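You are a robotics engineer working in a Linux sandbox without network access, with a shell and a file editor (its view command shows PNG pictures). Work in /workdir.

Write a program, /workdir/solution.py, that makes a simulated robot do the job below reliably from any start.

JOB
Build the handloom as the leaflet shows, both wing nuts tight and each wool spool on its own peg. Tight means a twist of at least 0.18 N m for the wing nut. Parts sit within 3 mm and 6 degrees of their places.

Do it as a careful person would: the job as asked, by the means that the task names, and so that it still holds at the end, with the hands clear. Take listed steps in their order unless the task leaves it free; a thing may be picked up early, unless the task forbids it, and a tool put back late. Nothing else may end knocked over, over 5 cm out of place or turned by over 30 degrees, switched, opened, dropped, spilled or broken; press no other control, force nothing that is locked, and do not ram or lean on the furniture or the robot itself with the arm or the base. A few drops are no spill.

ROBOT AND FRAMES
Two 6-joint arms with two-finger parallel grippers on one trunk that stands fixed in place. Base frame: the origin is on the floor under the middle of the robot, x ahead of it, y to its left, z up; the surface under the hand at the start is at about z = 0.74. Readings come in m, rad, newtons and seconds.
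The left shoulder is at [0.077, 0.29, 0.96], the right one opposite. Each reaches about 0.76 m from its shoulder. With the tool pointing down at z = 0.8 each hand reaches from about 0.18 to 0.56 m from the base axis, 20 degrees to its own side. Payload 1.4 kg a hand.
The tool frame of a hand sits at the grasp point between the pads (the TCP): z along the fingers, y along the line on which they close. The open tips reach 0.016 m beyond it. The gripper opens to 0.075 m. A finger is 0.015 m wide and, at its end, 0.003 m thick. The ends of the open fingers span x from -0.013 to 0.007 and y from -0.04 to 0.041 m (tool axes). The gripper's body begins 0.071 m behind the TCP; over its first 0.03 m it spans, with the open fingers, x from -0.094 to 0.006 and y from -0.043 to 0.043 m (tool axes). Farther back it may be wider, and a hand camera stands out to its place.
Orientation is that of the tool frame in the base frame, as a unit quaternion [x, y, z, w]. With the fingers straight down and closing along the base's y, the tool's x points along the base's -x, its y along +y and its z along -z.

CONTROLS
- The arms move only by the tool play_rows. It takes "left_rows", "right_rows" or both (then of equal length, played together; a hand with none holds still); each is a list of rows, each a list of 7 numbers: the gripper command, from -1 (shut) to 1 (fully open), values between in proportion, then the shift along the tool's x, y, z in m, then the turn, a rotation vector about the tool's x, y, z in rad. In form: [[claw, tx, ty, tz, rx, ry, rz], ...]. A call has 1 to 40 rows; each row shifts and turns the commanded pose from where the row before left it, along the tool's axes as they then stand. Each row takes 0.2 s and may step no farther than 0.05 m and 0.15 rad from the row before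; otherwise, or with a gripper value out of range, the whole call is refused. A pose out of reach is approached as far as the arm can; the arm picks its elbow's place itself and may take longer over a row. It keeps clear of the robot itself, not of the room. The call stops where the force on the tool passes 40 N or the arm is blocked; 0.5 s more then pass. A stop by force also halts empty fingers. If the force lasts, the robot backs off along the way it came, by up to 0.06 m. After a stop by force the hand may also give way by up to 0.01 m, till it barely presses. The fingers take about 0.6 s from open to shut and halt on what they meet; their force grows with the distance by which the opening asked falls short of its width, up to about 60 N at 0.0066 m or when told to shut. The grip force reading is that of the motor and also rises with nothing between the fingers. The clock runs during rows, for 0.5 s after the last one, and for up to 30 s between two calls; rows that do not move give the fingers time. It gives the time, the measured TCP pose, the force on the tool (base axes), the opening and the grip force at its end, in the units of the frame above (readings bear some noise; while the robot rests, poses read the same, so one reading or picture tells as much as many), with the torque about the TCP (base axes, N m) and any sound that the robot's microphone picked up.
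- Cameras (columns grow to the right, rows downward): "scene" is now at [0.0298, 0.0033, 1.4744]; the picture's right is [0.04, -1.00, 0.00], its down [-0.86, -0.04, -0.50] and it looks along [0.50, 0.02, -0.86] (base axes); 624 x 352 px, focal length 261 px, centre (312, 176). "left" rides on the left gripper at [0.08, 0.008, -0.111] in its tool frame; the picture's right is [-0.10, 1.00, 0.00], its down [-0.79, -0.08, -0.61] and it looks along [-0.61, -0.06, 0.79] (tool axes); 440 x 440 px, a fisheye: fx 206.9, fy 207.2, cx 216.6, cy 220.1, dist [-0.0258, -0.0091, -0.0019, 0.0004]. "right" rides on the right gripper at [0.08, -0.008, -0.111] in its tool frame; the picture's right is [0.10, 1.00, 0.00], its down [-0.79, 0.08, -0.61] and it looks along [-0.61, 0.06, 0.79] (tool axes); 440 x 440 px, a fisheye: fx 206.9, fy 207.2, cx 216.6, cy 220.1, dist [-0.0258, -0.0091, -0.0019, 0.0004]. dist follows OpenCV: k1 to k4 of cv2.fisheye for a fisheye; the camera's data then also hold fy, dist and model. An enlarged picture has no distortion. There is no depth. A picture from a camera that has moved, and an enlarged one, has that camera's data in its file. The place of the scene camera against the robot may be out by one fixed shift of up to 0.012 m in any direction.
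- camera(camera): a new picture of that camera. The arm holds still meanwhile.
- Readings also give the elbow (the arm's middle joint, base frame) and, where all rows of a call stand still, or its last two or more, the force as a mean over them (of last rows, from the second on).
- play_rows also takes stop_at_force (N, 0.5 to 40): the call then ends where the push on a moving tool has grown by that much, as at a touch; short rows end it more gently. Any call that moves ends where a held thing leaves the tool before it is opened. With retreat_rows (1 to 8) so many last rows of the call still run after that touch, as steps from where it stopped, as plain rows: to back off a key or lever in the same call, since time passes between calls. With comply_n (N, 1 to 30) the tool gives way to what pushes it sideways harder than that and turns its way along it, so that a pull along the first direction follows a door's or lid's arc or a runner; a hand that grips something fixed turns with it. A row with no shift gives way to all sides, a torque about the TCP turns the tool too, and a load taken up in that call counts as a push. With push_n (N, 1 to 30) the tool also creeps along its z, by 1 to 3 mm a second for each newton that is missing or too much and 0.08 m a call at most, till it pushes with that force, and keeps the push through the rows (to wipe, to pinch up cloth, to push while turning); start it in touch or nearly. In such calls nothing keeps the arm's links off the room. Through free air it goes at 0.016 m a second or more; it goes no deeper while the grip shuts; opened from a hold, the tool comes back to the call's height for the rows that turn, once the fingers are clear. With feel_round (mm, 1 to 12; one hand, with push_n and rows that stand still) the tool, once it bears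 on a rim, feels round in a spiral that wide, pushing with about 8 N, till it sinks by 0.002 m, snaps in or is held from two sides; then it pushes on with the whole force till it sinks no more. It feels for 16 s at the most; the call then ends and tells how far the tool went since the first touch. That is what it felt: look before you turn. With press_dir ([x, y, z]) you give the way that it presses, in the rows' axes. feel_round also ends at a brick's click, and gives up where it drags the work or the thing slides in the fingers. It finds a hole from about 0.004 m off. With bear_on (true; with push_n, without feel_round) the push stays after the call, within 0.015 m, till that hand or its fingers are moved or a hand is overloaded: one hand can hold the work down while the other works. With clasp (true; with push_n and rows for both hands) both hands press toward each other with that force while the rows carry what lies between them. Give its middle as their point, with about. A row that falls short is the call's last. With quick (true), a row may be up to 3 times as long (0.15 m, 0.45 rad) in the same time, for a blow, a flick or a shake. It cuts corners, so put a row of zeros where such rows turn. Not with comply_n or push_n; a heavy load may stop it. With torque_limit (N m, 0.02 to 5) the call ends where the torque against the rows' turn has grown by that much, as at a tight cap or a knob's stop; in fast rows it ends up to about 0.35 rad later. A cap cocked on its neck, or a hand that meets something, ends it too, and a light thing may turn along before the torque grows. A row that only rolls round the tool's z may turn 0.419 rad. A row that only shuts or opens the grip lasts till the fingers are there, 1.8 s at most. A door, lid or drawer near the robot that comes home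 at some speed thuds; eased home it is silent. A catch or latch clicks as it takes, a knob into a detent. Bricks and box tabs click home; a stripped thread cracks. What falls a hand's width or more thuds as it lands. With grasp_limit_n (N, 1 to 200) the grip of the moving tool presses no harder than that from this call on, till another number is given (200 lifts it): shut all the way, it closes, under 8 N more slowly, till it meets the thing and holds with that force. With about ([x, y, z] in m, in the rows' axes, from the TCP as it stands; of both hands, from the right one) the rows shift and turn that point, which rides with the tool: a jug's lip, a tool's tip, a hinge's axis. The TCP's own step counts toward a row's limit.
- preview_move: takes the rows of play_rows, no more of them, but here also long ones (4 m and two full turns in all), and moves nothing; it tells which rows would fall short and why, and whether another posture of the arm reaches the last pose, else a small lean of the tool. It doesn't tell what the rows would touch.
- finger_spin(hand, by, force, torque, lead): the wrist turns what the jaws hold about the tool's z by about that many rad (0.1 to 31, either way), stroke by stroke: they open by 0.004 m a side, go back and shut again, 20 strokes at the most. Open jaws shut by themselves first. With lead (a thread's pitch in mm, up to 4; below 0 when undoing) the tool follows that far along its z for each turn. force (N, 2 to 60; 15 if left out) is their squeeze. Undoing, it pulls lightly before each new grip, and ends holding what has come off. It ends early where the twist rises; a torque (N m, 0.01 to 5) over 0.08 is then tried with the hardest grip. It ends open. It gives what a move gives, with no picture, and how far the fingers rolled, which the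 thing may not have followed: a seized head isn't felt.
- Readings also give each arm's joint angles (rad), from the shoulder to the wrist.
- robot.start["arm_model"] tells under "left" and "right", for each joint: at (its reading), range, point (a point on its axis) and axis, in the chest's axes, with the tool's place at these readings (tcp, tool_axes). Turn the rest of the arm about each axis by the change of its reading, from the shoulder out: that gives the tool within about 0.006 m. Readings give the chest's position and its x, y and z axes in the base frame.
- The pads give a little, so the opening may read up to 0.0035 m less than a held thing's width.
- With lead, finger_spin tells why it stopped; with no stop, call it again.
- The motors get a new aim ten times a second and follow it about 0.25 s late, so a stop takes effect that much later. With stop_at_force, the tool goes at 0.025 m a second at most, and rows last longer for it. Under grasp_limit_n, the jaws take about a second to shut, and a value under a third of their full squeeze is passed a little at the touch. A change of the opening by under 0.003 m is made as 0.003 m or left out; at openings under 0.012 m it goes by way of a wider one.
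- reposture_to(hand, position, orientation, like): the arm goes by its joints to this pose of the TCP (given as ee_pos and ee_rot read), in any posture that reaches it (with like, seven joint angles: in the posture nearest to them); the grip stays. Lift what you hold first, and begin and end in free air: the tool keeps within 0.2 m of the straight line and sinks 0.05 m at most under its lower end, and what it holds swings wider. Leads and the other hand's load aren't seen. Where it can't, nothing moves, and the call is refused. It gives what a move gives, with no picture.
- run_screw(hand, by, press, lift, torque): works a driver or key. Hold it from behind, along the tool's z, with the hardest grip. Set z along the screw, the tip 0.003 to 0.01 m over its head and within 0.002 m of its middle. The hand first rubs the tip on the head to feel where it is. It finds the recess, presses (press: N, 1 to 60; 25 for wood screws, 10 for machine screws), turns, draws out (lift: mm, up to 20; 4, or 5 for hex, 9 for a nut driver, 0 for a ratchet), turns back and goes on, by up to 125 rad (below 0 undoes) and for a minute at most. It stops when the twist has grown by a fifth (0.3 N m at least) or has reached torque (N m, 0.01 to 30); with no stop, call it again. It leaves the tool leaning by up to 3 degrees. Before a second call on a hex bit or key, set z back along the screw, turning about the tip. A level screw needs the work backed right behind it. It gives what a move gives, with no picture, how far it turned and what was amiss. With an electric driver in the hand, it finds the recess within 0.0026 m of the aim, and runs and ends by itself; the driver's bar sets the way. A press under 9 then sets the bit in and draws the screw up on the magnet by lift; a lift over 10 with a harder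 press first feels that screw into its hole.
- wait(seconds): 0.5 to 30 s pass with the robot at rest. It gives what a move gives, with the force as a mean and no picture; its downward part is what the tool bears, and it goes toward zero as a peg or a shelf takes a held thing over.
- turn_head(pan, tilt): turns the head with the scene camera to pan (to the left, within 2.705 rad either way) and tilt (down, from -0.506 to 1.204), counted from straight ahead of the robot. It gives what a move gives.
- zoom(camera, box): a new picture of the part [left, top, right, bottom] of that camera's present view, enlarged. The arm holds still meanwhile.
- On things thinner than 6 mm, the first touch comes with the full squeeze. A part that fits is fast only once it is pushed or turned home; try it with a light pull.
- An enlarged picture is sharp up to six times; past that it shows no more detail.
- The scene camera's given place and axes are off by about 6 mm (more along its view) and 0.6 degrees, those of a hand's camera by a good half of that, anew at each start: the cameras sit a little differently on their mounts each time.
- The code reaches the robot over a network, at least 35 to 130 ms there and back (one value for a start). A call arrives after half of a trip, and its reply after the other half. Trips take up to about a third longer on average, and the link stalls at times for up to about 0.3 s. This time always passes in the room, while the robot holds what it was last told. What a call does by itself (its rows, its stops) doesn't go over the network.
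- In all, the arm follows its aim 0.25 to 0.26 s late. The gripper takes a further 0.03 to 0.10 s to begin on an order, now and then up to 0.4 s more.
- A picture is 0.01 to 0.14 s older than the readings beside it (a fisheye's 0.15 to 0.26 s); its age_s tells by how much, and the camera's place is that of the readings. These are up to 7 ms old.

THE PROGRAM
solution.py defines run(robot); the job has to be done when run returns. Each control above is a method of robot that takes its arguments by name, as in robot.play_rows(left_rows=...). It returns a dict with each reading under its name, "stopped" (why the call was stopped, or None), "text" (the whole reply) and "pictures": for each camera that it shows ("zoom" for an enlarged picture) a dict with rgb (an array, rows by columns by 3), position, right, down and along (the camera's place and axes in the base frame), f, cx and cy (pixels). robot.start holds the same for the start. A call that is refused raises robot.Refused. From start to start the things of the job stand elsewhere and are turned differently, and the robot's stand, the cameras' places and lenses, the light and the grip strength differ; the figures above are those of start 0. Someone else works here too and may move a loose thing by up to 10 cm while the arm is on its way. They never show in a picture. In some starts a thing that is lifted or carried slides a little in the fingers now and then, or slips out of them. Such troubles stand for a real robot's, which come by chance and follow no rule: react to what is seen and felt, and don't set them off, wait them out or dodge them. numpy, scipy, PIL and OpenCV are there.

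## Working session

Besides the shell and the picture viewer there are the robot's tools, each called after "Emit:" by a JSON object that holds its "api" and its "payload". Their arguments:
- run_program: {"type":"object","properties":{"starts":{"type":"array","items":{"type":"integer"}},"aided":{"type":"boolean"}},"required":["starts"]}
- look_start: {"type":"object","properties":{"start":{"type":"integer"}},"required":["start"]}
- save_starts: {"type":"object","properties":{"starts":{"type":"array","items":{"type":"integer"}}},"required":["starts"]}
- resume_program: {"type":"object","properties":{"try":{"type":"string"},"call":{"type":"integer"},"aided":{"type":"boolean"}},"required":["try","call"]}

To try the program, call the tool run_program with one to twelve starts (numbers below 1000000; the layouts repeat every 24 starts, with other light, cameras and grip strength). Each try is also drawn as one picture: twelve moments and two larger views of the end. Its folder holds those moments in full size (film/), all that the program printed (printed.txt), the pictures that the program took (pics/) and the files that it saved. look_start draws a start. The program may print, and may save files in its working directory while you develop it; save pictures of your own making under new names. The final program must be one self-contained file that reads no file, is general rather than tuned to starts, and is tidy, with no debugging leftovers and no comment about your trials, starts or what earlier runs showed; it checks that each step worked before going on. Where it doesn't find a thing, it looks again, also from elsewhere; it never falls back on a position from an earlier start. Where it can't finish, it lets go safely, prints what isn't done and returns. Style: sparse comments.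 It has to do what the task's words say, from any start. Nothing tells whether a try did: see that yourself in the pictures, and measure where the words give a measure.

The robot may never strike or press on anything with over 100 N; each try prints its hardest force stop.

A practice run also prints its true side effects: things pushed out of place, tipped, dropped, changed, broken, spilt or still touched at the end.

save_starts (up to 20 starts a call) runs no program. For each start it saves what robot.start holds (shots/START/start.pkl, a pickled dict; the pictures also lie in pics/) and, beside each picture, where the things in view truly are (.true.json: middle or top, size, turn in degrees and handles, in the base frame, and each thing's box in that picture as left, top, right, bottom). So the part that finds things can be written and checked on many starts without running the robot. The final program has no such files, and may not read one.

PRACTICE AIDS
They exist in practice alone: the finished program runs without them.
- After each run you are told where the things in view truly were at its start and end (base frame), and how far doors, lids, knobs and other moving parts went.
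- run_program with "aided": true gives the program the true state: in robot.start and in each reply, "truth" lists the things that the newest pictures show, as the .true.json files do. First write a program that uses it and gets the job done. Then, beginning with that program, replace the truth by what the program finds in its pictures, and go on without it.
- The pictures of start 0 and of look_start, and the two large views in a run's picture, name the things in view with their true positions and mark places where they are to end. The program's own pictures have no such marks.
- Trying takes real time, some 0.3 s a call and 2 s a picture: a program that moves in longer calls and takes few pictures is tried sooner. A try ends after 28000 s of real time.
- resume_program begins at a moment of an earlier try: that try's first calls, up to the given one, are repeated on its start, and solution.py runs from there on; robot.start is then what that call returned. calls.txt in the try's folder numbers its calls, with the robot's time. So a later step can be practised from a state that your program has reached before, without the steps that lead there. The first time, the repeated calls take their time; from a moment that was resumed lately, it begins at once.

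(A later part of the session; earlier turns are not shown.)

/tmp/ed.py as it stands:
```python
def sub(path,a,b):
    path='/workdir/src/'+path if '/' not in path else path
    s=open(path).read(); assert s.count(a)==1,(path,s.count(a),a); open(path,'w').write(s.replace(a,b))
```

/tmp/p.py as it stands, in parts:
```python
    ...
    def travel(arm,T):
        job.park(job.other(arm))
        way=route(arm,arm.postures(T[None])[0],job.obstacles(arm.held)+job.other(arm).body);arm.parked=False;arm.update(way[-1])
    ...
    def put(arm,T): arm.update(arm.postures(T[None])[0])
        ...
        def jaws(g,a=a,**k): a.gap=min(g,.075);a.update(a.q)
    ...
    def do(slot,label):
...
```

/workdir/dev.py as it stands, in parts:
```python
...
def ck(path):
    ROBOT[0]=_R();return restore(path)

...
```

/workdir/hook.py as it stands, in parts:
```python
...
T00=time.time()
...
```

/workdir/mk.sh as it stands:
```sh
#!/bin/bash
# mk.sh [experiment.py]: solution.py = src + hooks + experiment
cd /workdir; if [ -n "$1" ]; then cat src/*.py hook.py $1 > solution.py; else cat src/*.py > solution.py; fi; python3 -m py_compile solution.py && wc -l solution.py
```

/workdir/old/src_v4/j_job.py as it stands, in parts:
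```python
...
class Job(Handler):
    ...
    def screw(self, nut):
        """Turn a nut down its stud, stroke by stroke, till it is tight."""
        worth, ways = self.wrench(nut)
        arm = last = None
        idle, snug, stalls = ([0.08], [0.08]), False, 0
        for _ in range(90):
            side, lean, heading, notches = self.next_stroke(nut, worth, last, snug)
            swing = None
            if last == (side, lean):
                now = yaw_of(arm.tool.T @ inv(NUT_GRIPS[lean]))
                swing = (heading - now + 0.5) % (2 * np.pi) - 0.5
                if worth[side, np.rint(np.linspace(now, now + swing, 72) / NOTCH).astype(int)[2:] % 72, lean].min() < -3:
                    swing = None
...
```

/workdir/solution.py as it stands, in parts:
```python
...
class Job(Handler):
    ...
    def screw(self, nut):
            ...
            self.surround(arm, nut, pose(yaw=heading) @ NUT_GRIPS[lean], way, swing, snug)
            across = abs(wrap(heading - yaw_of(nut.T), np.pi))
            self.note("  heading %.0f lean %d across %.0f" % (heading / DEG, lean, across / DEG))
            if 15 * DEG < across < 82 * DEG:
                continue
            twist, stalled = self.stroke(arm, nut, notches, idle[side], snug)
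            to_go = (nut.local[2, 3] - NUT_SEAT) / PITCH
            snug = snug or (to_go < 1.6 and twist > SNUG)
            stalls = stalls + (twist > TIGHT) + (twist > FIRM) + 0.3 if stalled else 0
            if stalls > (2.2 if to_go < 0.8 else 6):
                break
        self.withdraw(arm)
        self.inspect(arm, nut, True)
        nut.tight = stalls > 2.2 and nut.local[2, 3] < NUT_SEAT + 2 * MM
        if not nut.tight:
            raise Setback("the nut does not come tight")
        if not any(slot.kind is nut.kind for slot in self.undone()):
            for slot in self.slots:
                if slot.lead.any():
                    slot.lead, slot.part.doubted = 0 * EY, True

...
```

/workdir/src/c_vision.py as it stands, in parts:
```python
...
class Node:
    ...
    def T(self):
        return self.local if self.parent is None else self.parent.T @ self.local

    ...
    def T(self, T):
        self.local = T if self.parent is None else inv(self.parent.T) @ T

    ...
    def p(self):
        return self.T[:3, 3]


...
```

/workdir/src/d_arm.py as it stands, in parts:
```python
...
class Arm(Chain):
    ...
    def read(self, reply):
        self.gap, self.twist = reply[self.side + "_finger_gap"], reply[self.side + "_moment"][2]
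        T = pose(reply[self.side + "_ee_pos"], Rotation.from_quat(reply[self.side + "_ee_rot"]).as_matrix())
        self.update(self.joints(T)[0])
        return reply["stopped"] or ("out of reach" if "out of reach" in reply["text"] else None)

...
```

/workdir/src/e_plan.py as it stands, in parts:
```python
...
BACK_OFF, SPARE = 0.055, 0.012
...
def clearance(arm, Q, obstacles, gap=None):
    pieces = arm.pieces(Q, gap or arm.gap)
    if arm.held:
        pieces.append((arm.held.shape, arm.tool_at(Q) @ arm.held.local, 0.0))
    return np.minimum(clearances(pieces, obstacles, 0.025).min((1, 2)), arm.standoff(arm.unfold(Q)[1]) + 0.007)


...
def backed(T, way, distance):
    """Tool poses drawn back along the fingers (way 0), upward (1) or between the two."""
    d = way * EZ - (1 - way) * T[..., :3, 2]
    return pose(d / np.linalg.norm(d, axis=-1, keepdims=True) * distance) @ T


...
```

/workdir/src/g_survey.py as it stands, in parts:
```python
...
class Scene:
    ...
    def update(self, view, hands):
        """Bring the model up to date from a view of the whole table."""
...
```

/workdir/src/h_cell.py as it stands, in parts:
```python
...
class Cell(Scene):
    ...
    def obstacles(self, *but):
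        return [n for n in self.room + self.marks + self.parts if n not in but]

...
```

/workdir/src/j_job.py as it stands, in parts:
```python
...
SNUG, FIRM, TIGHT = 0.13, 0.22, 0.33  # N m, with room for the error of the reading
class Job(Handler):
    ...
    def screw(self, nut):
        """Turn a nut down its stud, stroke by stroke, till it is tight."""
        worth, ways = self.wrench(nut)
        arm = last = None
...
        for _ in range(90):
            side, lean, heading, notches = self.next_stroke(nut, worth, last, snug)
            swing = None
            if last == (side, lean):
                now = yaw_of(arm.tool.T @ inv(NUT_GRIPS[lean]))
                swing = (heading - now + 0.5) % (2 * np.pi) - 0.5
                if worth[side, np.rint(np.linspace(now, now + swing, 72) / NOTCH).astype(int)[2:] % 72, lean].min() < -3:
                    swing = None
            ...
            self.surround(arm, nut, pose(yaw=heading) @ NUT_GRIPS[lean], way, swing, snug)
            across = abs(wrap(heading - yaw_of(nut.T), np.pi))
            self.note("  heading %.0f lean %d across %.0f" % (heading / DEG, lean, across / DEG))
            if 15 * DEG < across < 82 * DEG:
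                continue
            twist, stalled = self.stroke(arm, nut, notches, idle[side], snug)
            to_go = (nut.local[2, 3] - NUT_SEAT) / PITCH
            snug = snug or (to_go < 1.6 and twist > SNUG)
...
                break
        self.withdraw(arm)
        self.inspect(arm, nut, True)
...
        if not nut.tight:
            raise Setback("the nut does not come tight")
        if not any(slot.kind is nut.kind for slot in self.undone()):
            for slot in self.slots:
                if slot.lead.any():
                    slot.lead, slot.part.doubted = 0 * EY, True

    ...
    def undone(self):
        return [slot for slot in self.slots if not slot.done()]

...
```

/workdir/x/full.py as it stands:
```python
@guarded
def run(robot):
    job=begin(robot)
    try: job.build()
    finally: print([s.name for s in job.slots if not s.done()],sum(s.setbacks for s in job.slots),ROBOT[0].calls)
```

```bash
cd /workdir; cat > /tmp/e3.py <<'E'
exec(open('/tmp/ed.py').read())
sub('j_job.py','''            stalls = stalls + (twist > TIGHT) + (twist > FIRM) + 0.3 if stalled else 0
            if stalls > (2.2 if to_go < 0.8 else 6):
''','''            stalls = stalls + [twist] if stalled else []
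            tight = twist > TIGHT or sum(t > FIRM for t in stalls) > 1
            if len(stalls) > 3 or (tight and to_go < 0.8):
''')
sub('j_job.py','idle, snug, stalls = ([0.08], [0.08]), False, 0','idle, snug, tight, stalls = ([0.08], [0.08]), False, False, []')
sub('j_job.py','nut.tight = stalls > 2.2 and','nut.tight = tight and')
E
python3 /tmp/e3.py; cat /tmp/p.py; (time ./py /tmp/p.py 0 1 2 3 4 5 6 7 8 9 10 11 > /tmp/pa.txt 2>&1) 2>&1 | grep real & (./py /tmp/p.py 12 13 14 15 16 17 18 19 20 21 22 23 > /tmp/pb.txt 2>&1); wait; cat /tmp/pa.txt /tmp/pb.txt | cut -c1-260
```

```text
# dry planning of the whole job: no robot
from dev import *
V=len(sys.argv)<3
def mock(job):
    def travel(arm,T):
        job.park(job.other(arm))
        way=route(arm,arm.postures(T[None])[0],job.obstacles(arm.held)+job.other(arm).body);arm.parked=False;arm.update(way[-1])
    job.travel=travel
    def put(arm,T): arm.update(arm.postures(T[None])[0])
    for a in job.arms:
        a.go_home=lambda a=a:setattr(a,'parked',True)
        a.follow=lambda p,a=a:a.update(p[-1])
        def jaws(g,a=a,**k): a.gap=min(g,.075);a.update(a.q)
        a.jaws=a.unclamp=jaws
    def take(arm,part,grasp,way):
        arm.jaws(grasp.gap);travel(arm,backed(part.T@grasp.T,way,BACK_OFF));put(arm,part.T@grasp.T);arm.jaws(grasp.width-.0005)
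        part.ride(arm.tool);part.local=inv(grasp.square);arm.held=part
    def lower(arm,seat,slot=None):
        T=job.base.T@seat@inv(arm.held.local)
        if not arm.bound: travel(arm,raised(T,slot.top if slot else .03))
        put(arm,T);arm.bound=slot
    job.take,job.lower=take,lower;job.look=lambda *a,**k:None
    job.inspect=lambda arm,part:setattr(part,'doubted',False)
def dry(s):
    job=shot_job(s);out=[];t0=time.time()
    notes=[];job.note=lambda *a:(notes.append(a),V and Scene.note(job,*a))
    mock(job)
    def do(slot,label):
        txt=label+':';t1=time.time()
        try:
            for k in range(5):
                if slot.part: break
                job.work_on(slot) if any(map(slot.suits,job.parts)) else (_ for _ in ()).throw(Setback('missing'))
                job.work_on(slot)
            txt+='>'.join(n[2][0]+n[3]+('s'+n[8][5:] if float(n[8][5:])>1 else '')+('('+n[4]+')' if n[1]!=slot.name else '') for n in notes if n[0]=='plan')
            if not slot.part: txt+='LOOP'
            if slot.kind.name=='nut' and slot.part:
                nut=slot.part;w,_=job.wrench(nut);side,lean,h,n=job.next_stroke(nut,w,None,False);ok=np.isfinite(w)
                txt+='(t%d %s%d n%d any %d)'%([n for n in notes if n[0]=='deliver'][-1][2],'lr'[side],lean,n,ok.any((0,2)).sum()*5)
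        except Setback as e:
            txt+='FAIL '+str(e)
            for a in job.arms:
                if a.held: a.held.ride(None);a.held=None
                a.bound=None;a.update(a.joints(a.home)[0]);a.parked=True
        if not slot.part:
            ps=[p for p in job.parts if slot.suits(p)]
            if ps: ps[0].T=job.base.T@slot.seats[0];job.seat(ps[0],slot)
        notes.clear();out.append(txt+(' %.0fs'%(time.time()-t1) if time.time()-t1>15 else ''))
    for slot in job.slots:
        if slot.name=='red spool':
            rs=job.slots[5];rod=rs.part;rod.ride(None);rod.slot=rs.part=None;rod.T=pose((0,.003,0))@rod.T;do(rs,'ROD')
        do(slot,''.join(w[:3] for w in slot.name.split()))
    print('==',s,(job.base.p[:2]*1e3).round(),'%.0f s'%(time.time()-t0),' '.join(out),flush=True)
if __name__=='__main__':
    for s in map(int,sys.argv[1:]): dry(s)
real	5m40.473s
== 0 [330.  11.] 21 s lefpos:r0.1 rigpos:r0.1 lowbea:r0.8 rigbra:l1.4 lefbra:l3.9 hedrod:r0.0 topbea:l0.0 lefwinnut:l1.4(t8 l4 n18 any 230) rigwinnut:l2.0(t6 r4 n23 any 235) ROD:l0.0 redspo:l0.4 bluspo:r0.3 crespo:l0.4 oraspo:l0.7
== 1 [430. -89.] 22 s lefpos:r0.1 rigpos:r0.1 lowbea:l4.7s12 rigbra:r2.1 lefbra:l7.4>r1.6 hedrod:r0.0 topbea:r0.0 lefwinnut:r1.3(t5 r4 n23 any 205) rigwinnut:r1.2(t7 r5 n20 any 160) ROD:r0.0 redspo:l0.1 bluspo:l0.1 crespo:l0.1 oraspo:l0.1
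== 2 [380. -39.] 32 s lefpos:r0.1 rigpos:r0.1 lowbea:l0.9 rigbra:r3.0 lefbra:l8.0>l1.4 hedrod:r0.0 topbea:l0.0 lefwinnut:r1.3(t6 r4 n22 any 220) rigwinnut:r2.4(t7 r4 n22 any 210) ROD:l0.0 redspo:l0.1 bluspo:l0.1 crespo:l0.1 oraspo:l0.1
== 3 [444.  46.] 18 s lefpos:r0.3 rigpos:r0.2 lowbea:l4.4s18 rigbra:l1.4 lefbra:l2.5 hedrod:r0.0 topbea:l0.6 lefwinnut:r1.4(t4 l5 n21 any 175) rigwinnut:r2.0(t5 r5 n23 any 205) ROD:l0.0 redspo:r0.1 bluspo:l0.1 crespo:l0.1 oraspo:l0.1
== 4 [380. -39.] 31 s lefpos:r0.1 rigpos:r0.1 lowbea:l1.1 rigbra:l2.2 lefbra:l8.4>l1.4 hedrod:r0.0 topbea:l0.0 lefwinnut:r1.4(t8 r4 n19 any 220) rigwinnut:r1.2(t6 r4 n22 any 210) ROD:l0.0 redspo:r0.1 bluspo:l0.1 crespo:l0.1 oraspo:l0.1
== 5 [380.  11.] 21 s lefpos:r0.1 rigpos:r0.1 lowbea:r0.9 rigbra:l1.6 lefbra:l2.0 hedrod:r0.0 topbea:l0.0 lefwinnut:r1.4(t5 l5 n23 any 215) rigwinnut:r2.1(t6 r5 n20 any 215) ROD:r0.0 redspo:l0.1 bluspo:l0.1 crespo:l0.1 oraspo:r0.2
== 6 [ 380. -140.] 34 s lefpos:r0.1 rigpos:r0.1 lowbea:l1.8s6 rigbra:l7.1>r1.4 lefbra:l1.8 hedrod:r0.0 topbea:r0.0 lefwinnut:r1.2(t6 r4 n22 any 220) rigwinnut:r1.2(t8 r4 n19 any 160) ROD:r0.0 redspo:l0.1 bluspo:l0.2 crespo:l0.2 oraspo:r0.3
== 7 [380. -89.] 32 s lefpos:r0.1 rigpos:r0.1 lowbea:l1.1 rigbra:l7.2>r1.4 lefbra:l1.5 hedrod:r0.0 topbea:r0.0 lefwinnut:r1.2(t5 r4 n23 any 225) rigwinnut:r2.1(t6 r4 n23 any 195) ROD:r0.0 redspo:l0.1 bluspo:l0.1 crespo:r0.1 oraspo:l0.3
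== 8 [380.  11.] 34 s lefpos:r0.1 rigpos:r0.1 lowbea:r0.8 rigbra:l1.6 lefbra:l1.6 hedrod:r0.0 topbea:l0.0 lefwinnut:r1.3(t5 l5 n23 any 215) rigwinnut:r1.2(t5 r5 n23 any 215) ROD:l0.0 redspo:l0.1 bluspo:l0.1 crespo:l0.1 oraspo:l0.1
== 9 [380. -39.] 38 s lefpos:r0.1 rigpos:r0.1 lowbea:l0.9 rigbra:l1.8 lefbra:l2.6 hedrod:r0.0 topbea:r0.0 lefwinnut:r1.3(t6 r4 n22 any 220) rigwinnut:r8.6>r1.2(t8 r4 n19 any 210) ROD:l0.0 redspo:l0.1 bluspo:l0.1 crespo:l0.1 oraspo:l0.6
== 10 [330.  11.] 33 s lefpos:r0.1 rigpos:r0.1 lowbea:r0.8 rigbra:l2.5 lefbra:l2.9 hedrod:r0.0 topbea:r0.0 lefwinnut:l1.2(t8 l4 n18 any 230) rigwinnut:r8.5>r1.2(t7 r4 n20 any 235) ROD:l0.0 redspo:l0.4 bluspo:r0.4 crespo:l0.5 oraspo:l0.6
== 11 [430. -89.] 22 s lefpos:r0.1 rigpos:r0.1 lowbea:l4.4s12 rigbra:l3.0 lefbra:l3.3 hedrod:r0.0 topbea:r0.0 lefwinnut:r1.3(t5 r4 n23 any 205) rigwinnut:r1.3(t7 r5 n20 any 160) ROD:r0.0 redspo:l0.1 bluspo:l0.1 crespo:l0.1 oraspo:l0.1
== 12 [380.  60.] 27 s lefpos:r0.2 rigpos:r0.1 lowbea:r0.9 rigbra:l3.1 lefbra:l7.2>l1.5 hedrod:r0.0 topbea:l0.0 lefwinnut:r1.4(t5 l4 n22 any 205) rigwinnut:r1.9(t6 r5 n22 any 220) ROD:r0.0 redspo:l0.1 bluspo:l0.1 crespo:l0.1 oraspo:l0.1
== 13 [380. -39.] 44 s lefpos:r0.1 rigpos:r0.1 lowbea:r1.1 rigbra:l7.6>l2.1 lefbra:l10.1s20>l1.4 hedrod:r0.0 topbea:l0.0 lefwinnut:r7.8>r1.3(t6 r4 n22 any 220) rigwinnut:FAIL missing ROD:r0.0 redspo:l0.1 bluspo:l0.1 crespo:l0.1 oraspo:l0.1
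== 14 [380.  60.] 32 s lefpos:r0.2 rigpos:r0.1 lowbea:r0.9 rigbra:l1.4 lefbra:l1.4 hedrod:r0.0 topbea:l0.0 lefwinnut:r1.3(t5 l4 n22 any 205) rigwinnut:r13.3s35>r1.2(t6 r5 n22 any 220) ROD:l0.0 redspo:l0.1 bluspo:l0.1 crespo:l0.1 oraspo:l0.2
== 15 [380. -89.] 25 s lefpos:r0.1 rigpos:r0.1 lowbea:l1.9 rigbra:l3.1 lefbra:l2.2 hedrod:r0.0 topbea:r0.0 lefwinnut:r1.2(t5 r4 n23 any 225) rigwinnut:r9.9s6>r1.2(t7 r4 n20 any 195) ROD:r0.0 redspo:l0.1 bluspo:l0.1 crespo:r0.1 oraspo:l0.3
== 16 [380.  60.] 32 s lefpos:r0.2 rigpos:r0.1 lowbea:l0.9 rigbra:l1.4 lefbra:l2.2 hedrod:r0.0 topbea:r0.0 lefwinnut:l1.3(t8 l4 n19 any 205) rigwinnut:r1.2(t6 r5 n22 any 220) ROD:r0.0 redspo:l0.1 bluspo:l0.1 crespo:l0.1 oraspo:l0.1
== 17 [380.  11.] 44 s lefpos:r0.1 rigpos:r0.1 lowbea:r0.9 rigbra:l1.4 lefbra:l7.3>l1.4 hedrod:r0.0 topbea:l0.0 lefwinnut:l1.8(t8 l5 n20 any 215) rigwinnut:FAIL missing ROD:l0.0 redspo:l0.1 bluspo:l0.1 crespo:l0.1 oraspo:l0.1
== 18 [ 330. -140.] 44 s lefpos:r0.1 rigpos:r0.1 lowbea:r2.9 rigbra:r6.1s12 lefbra:l8.9>r1.4 hedrod:r0.0 topbea:r0.0 lefwinnut:r1.2(t6 r4 n22 any 240) rigwinnut:l12.9s23>r1.3(t8 r3 n19 any 195) ROD:r0.0 redspo:l0.2 bluspo:l0.7 crespo:l0.4 oraspo:l0.7
== 19 [430. -39.] 33 s lefpos:r0.1 rigpos:r0.1 lowbea:l3.4s12 rigbra:l3.1 lefbra:l7.7>r1.4 hedrod:r0.0 topbea:r0.1 lefwinnut:l2.1(t8 r4 n21 any 210) rigwinnut:r2.1(t8 r5 n19 any 190) ROD:l0.0 redspo:l0.1 bluspo:l0.1 crespo:l0.1 oraspo:l0.1
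== 20 [380.  11.] 39 s lefpos:r0.1 rigpos:r0.1 lowbea:r0.9 rigbra:l1.8 lefbra:l3.9s12 hedrod:r0.0 topbea:l0.0 lefwinnut:r1.7(t2 l5 n26 any 215) rigwinnut:r2.6(t6 r5 n20 any 215) ROD:l0.0 redspo:l0.1 bluspo:l0.1 crespo:l0.1 oraspo:l0.1
== 21 [380.  11.] 28 s lefpos:r0.1 rigpos:r0.1 lowbea:r0.9 rigbra:l1.5 lefbra:l2.5 hedrod:r0.0 topbea:l0.0 lefwinnut:r1.4(t5 l5 n23 any 215) rigwinnut:r1.3(t5 r5 n23 any 215) ROD:l0.0 redspo:l0.1 bluspo:l0.1 crespo:l0.1 oraspo:l0.1
== 22 [330. -39.] 25 s lefpos:r0.1 rigpos:r0.1 lowbea:r0.8 rigbra:l1.9 lefbra:l2.2 hedrod:r0.0 topbea:r0.0 lefwinnut:r1.2(t6 l4 n22 any 235) rigwinnut:r1.2(t8 r3 n19 any 225) ROD:r0.0 redspo:r0.2 bluspo:l3.9s6 crespo:l0.5 oraspo:l0.6
== 23 [ 380. -140.] 20 s lefpos:r0.1 rigpos:r0.1 lowbea:l1.8s6 rigbra:r1.4 lefbra:l2.2 hedrod:r0.0 topbea:r0.0 lefwinnut:r2.0(t4 r4 n25 any 220) rigwinnut:r1.8(t8 r4 n19 any 160) ROD:r0.0 redspo:l0.1 bluspo:r0.1 crespo:l0.2 oraspo:r0.3
```

```bash
cd /workdir; python3 - <<'E'
s=open('/tmp/p.py').read()
i=s.index('    def travel(arm,T):');j=s.index('    def put(')
s=s[:i]+'''    travel=job.travel
    def follow(a,p):
        if len(p)>3 and sys._getframe(2).f_code.co_name in('travel','withdraw'):
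            d=clearance(a,np.array([a.q]+list(p)),job.obstacles(a.held))
            if d.min()<min(d[0],d[-1],0.012)-0.002 or (sys._getframe(2).f_code.co_name=='withdraw' and d[-1]<0.012): print('   tight',sys._getframe(2).f_code.co_name,job.undone()[0].name,(d*1e3).round().astype(int).tolist()[:40])
        a.update(p[-1])
'''+s[j:]
s=s.replace("a.follow=lambda p,a=a:a.update(p[-1])","a.follow=lambda p,a=a:follow(a,p)")
s=s.replace("arm.jaws(grasp.gap);travel(arm,backed(part.T@grasp.T,way,BACK_OFF));","travel(arm,backed(part.T@grasp.T,way,BACK_OFF),grasp.gap);")
s=s.replace("        do(slot,''.join","        do(slot,''.join").replace("        notes.clear();","        if slot.part: slot.part.tight=True\n        notes.clear();")
s=s.replace("' '.join(out),flush","' '.join(o for o in out if V or 'FAIL' in o or 'LOOP' in o or o.endswith('s')),flush")
open('/tmp/p.py','w').write(s)
E
./py /tmp/p.py 0 1 13 18 22 > /tmp/pa.txt 2>&1 & ./py /tmp/p.py 3 6 14 20 23 > /tmp/pb.txt 2>&1; wait; cat /tmp/pa.txt /tmp/pb.txt | cut -c1-220
```

```text
== 0 [330.  11.] 29 s 
== 1 [430. -89.] 30 s 
== 13 [380. -39.] 60 s rigwinnut:FAIL missing
== 18 [ 330. -140.] 44 s 
   tight withdraw blue spool [8, 8, 8, 8, 8, 8, 9, 11, 11]
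== 22 [330. -39.] 25 s 
== 3 [444.  46.] 25 s 
== 6 [ 380. -140.] 34 s 
== 14 [380.  60.] 41 s 
== 20 [380.  11.] 40 s 
   tight travel right wing nut [25, 25, 25, 25, 22, 20, 24, 25, 25, 25, 25, 25, 25, 25, 25, 25, 25, 25, 25, 25, 21, 18, 16, 14, 11, 10, 10, 10, 10, 10, 10, 10, 10, 12]
== 23 [ 380. -140.] 22 s 
```

```bash
cd /workdir; for s in 0 1 2 3 5 6 9 13 14 18 20 23; do echo "$s $(grep CHECKPOINT runs/032_start$s/log.txt | tail -1 | sed -E 's/ +/ /g') $(stat -c %y runs/032_start$s/log.txt | cut -c12-19) $(stat -c %y runs/032_start$s/ck36.pkl 2>/dev/null| cut -c12-19)"; done; grep -h " look " runs/032_start2/log.txt | awk '{s+=$NF} END{print NR, s}'; grep -c -E "camera|zoom" runs/032_start2/calls.txt
```

```text
0 1269 CHECKPOINT right wing nut t=1929 real=3982 22:16:16 21:11:08
1 678 CHECKPOINT lower beam t=971 real=2123 21:45:08 21:11:09
2 1272 CHECKPOINT orange spool t=2064 real=3906 22:16:10 21:11:00
3 1368 CHECKPOINT orange spool t=2163 real=4049 22:17:49 21:10:38
5 1174 CHECKPOINT orange spool t=2007 real=3763 22:12:54 21:10:17
6 1390 CHECKPOINT blue spool t=2119 real=4371 22:22:47 
9 2094 CHECKPOINT orange spool t=3292 real=6024 22:51:18 21:10:31
13 1538 CHECKPOINT orange spool t=2483 real=4739 22:29:19 21:10:16
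14 1593 CHECKPOINT orange spool t=2618 real=4859 22:30:32 21:10:41
18 1185 CHECKPOINT orange spool t=1860 real=3800 22:14:10 
20 1745 CHECKPOINT orange spool t=2767 real=5007 22:33:59 21:10:40
23 1396 CHECKPOINT blue spool t=2122 real=4290 22:20:21 
272 568.3
593
```

```bash
cd /workdir; python3 -m pyflakes --version 2>/dev/null; cat >> hook.py <<'E'
_wo=Job.work_on
def work_on2(self,slot):
    if time.time()-T00>LIMIT_S[0]: raise RuntimeError('real time is up')
    return _wo(self,slot)
Job.work_on=work_on2;LIMIT_S=[5300]
E
./mk.sh x/full.py; cat > /tmp/t1.py <<'E'
from dev import *
# exercise look/watch/stroke with canned replies
j=ck('runs/032_start2/ck1064.pkl') if False else None
import glob,re
cks=sorted(int(re.findall(r'ck(\d+)',f)[0]) for f in glob.glob('runs/032_start2/ck*.pkl'));print(cks)
E
./py /tmp/t1.py; sed -n '/def stroke/,/def recover/p' src/j_job.py | head -80; ls runs/032_start2/pics | head -24 | tr '\n' ' '
```

```text
2045 solution.py
[36, 52, 78, 95, 115, 143, 196, 216, 239, 277, 297, 323, 339, 372, 386, 419, 442, 466, 721, 724, 739, 754, 1139, 1142, 1159, 1180, 1197, 1218, 1236, 1257, 1272]
    def stroke(self, arm, nut, notches, idle, snug):
        """Grip the nut and turn it, in short steps near the beam; gives the greatest twist, and whether the nut stalled."""
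        arm.jaws(0, rows=3, grasp_limit_n=200)
        if arm.gap < 10 * MM:
            raise Setback("the nut is not in the fingers")
        to_go, start, gap = (nut.local[2, 3] - NUT_SEAT) / PITCH, arm.tool.T, arm.gap
        done, twists, stalled = 0, [0.0], False
        while done < notches and not stalled:
            more = min(notches - done, notches if to_go > 2 else 1 if snug else 2)
            # Bearing down starts the thread, and at the end keeps the loom from turning along.
            self.swing(arm, nut, start, (done + np.arange(1, more + 1)) * NOTCH, 6 * MM if snug else 3 * MM * (to_go > 5.5))
            done += more
            twists.append(arm.twist - np.median(idle))
            if len(idle) < 12 and to_go > 2 and twists[-1] < TIGHT:
                idle.append(arm.twist)
            snug = snug or twists[-1] > SNUG
            stalled = twists[-1] > TIGHT or min(twists[-4:]) > SNUG or 0.03 < arm.gap < gap - 0.5 * MM
        turn = between(start, arm.tool.T)[5]
        nut.T = raised(turned(EZ, turn, nut.p) @ nut.T, turn / (2 * np.pi) * PITCH)
        self.note("stroke", arm.side, "n %d turn %.0f to go %.1f gap %.1f %.1f idle %.2f" % (
            notches, turn / DEG, to_go, gap * 1e3, arm.gap * 1e3, np.median(idle)), np.round(twists[1:], 2).tolist())
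        arm.unclamp(NUT_GAP)
        return max(twists), stalled

    def screw(self, nut):
        """Turn a nut down its stud, stroke by stroke, till it is tight."""
        worth, ways = self.wrench(nut)
        arm = last = None
        idle, snug, tight, stalls = ([0.08], [0.08]), False, False, []
        for _ in range(90):
            side, lean, heading, notches = self.next_stroke(nut, worth, last, snug)
            swing = None
            if last == (side, lean):
                now = yaw_of(arm.tool.T @ inv(NUT_GRIPS[lean]))
                swing = (heading - now + 0.5) % (2 * np.pi) - 0.5
                if worth[side, np.rint(np.linspace(now, now + swing, 72) / NOTCH).astype(int)[2:] % 72, lean].min() < -3:
                    swing = None
            arm, last = self.arms[side], (side, lean)
            way = ways[side, round(heading / NOTCH) % 72, lean]
            self.surround(arm, nut, pose(yaw=heading) @ NUT_GRIPS[lean], way, swing, snug)
            across = abs(wrap(heading - yaw_of(nut.T), np.pi))
            self.note("  heading %.0f lean %d across %.0f" % (heading / DEG, lean, across / DEG))
            if 15 * DEG < across < 82 * DEG:
                continue
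            twist, stalled = self.stroke(arm, nut, notches, idle[side], snug)
            to_go = (nut.local[2, 3] - NUT_SEAT) / PITCH
            snug = snug or (to_go < 1.6 and twist > SNUG)
            stalls = stalls + [twist] if stalled else []
            tight = twist > TIGHT or sum(t > FIRM for t in stalls) > 1
            if len(stalls) > 3 or (tight and to_go < 0.8):
                break
        self.withdraw(arm)
        self.inspect(arm, nut, True)
        nut.tight = tight and nut.local[2, 3] < NUT_SEAT + 2 * MM
        if not nut.tight:
            raise Setback("the nut does not come tight")
        if not any(slot.kind is nut.kind for slot in self.undone()):
            for slot in self.slots:
                if slot.lead.any():
                    slot.lead, slot.part.doubted = 0 * EY, True

    def recover(self):
000_left.json 000_left.png 000_right.json 000_right.png 000_scene.json 000_scene.png 004_scene.json 004_scene.png 005_zoom.json 005_zoom.png 006_zoom.json 006_zoom.png 007_zoom.json 007_zoom.png 008_zoom.json 008_zoom.png 009_zoom.json 009_zoom.png 010_zoom.json 010_zoom.png 013_right.json 013_right.png 014_zoom.json 014_zoom.png 
```

```bash
cd /workdir && ls && wc -l src/* solution.py && cat mk.sh && cat x/full.py && python3 -m py_compile solution.py && echo ok
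```

```text
L
__pycache__
crop.py
dev.py
dimfit.py
hook.py
kin.py
mk.sh
mont.py
mos
mosaic.py
old
pics
py
runs
shots
solution.py
src
start0
tab.py
v
x
   179 src/a_geom.py
    80 src/b_kit.py
   285 src/c_vision.py
   262 src/d_arm.py
   147 src/e_plan.py
    99 src/f_parts.py
   174 src/g_survey.py
   214 src/h_cell.py
   260 src/i_job.py
   206 src/j_job.py
  2045 solution.py
  3951 total
#!/bin/bash
# mk.sh [experiment.py]: solution.py = src + hooks + experiment
cd /workdir; if [ -n "$1" ]; then cat src/*.py hook.py $1 > solution.py; else cat src/*.py > solution.py; fi; python3 -m py_compile solution.py && wc -l solution.py
@guarded
def run(robot):
    job=begin(robot)
    try: job.build()
    finally: print([s.name for s in job.slots if not s.done()],sum(s.setbacks for s in job.slots),ROBOT[0].calls)
ok
```

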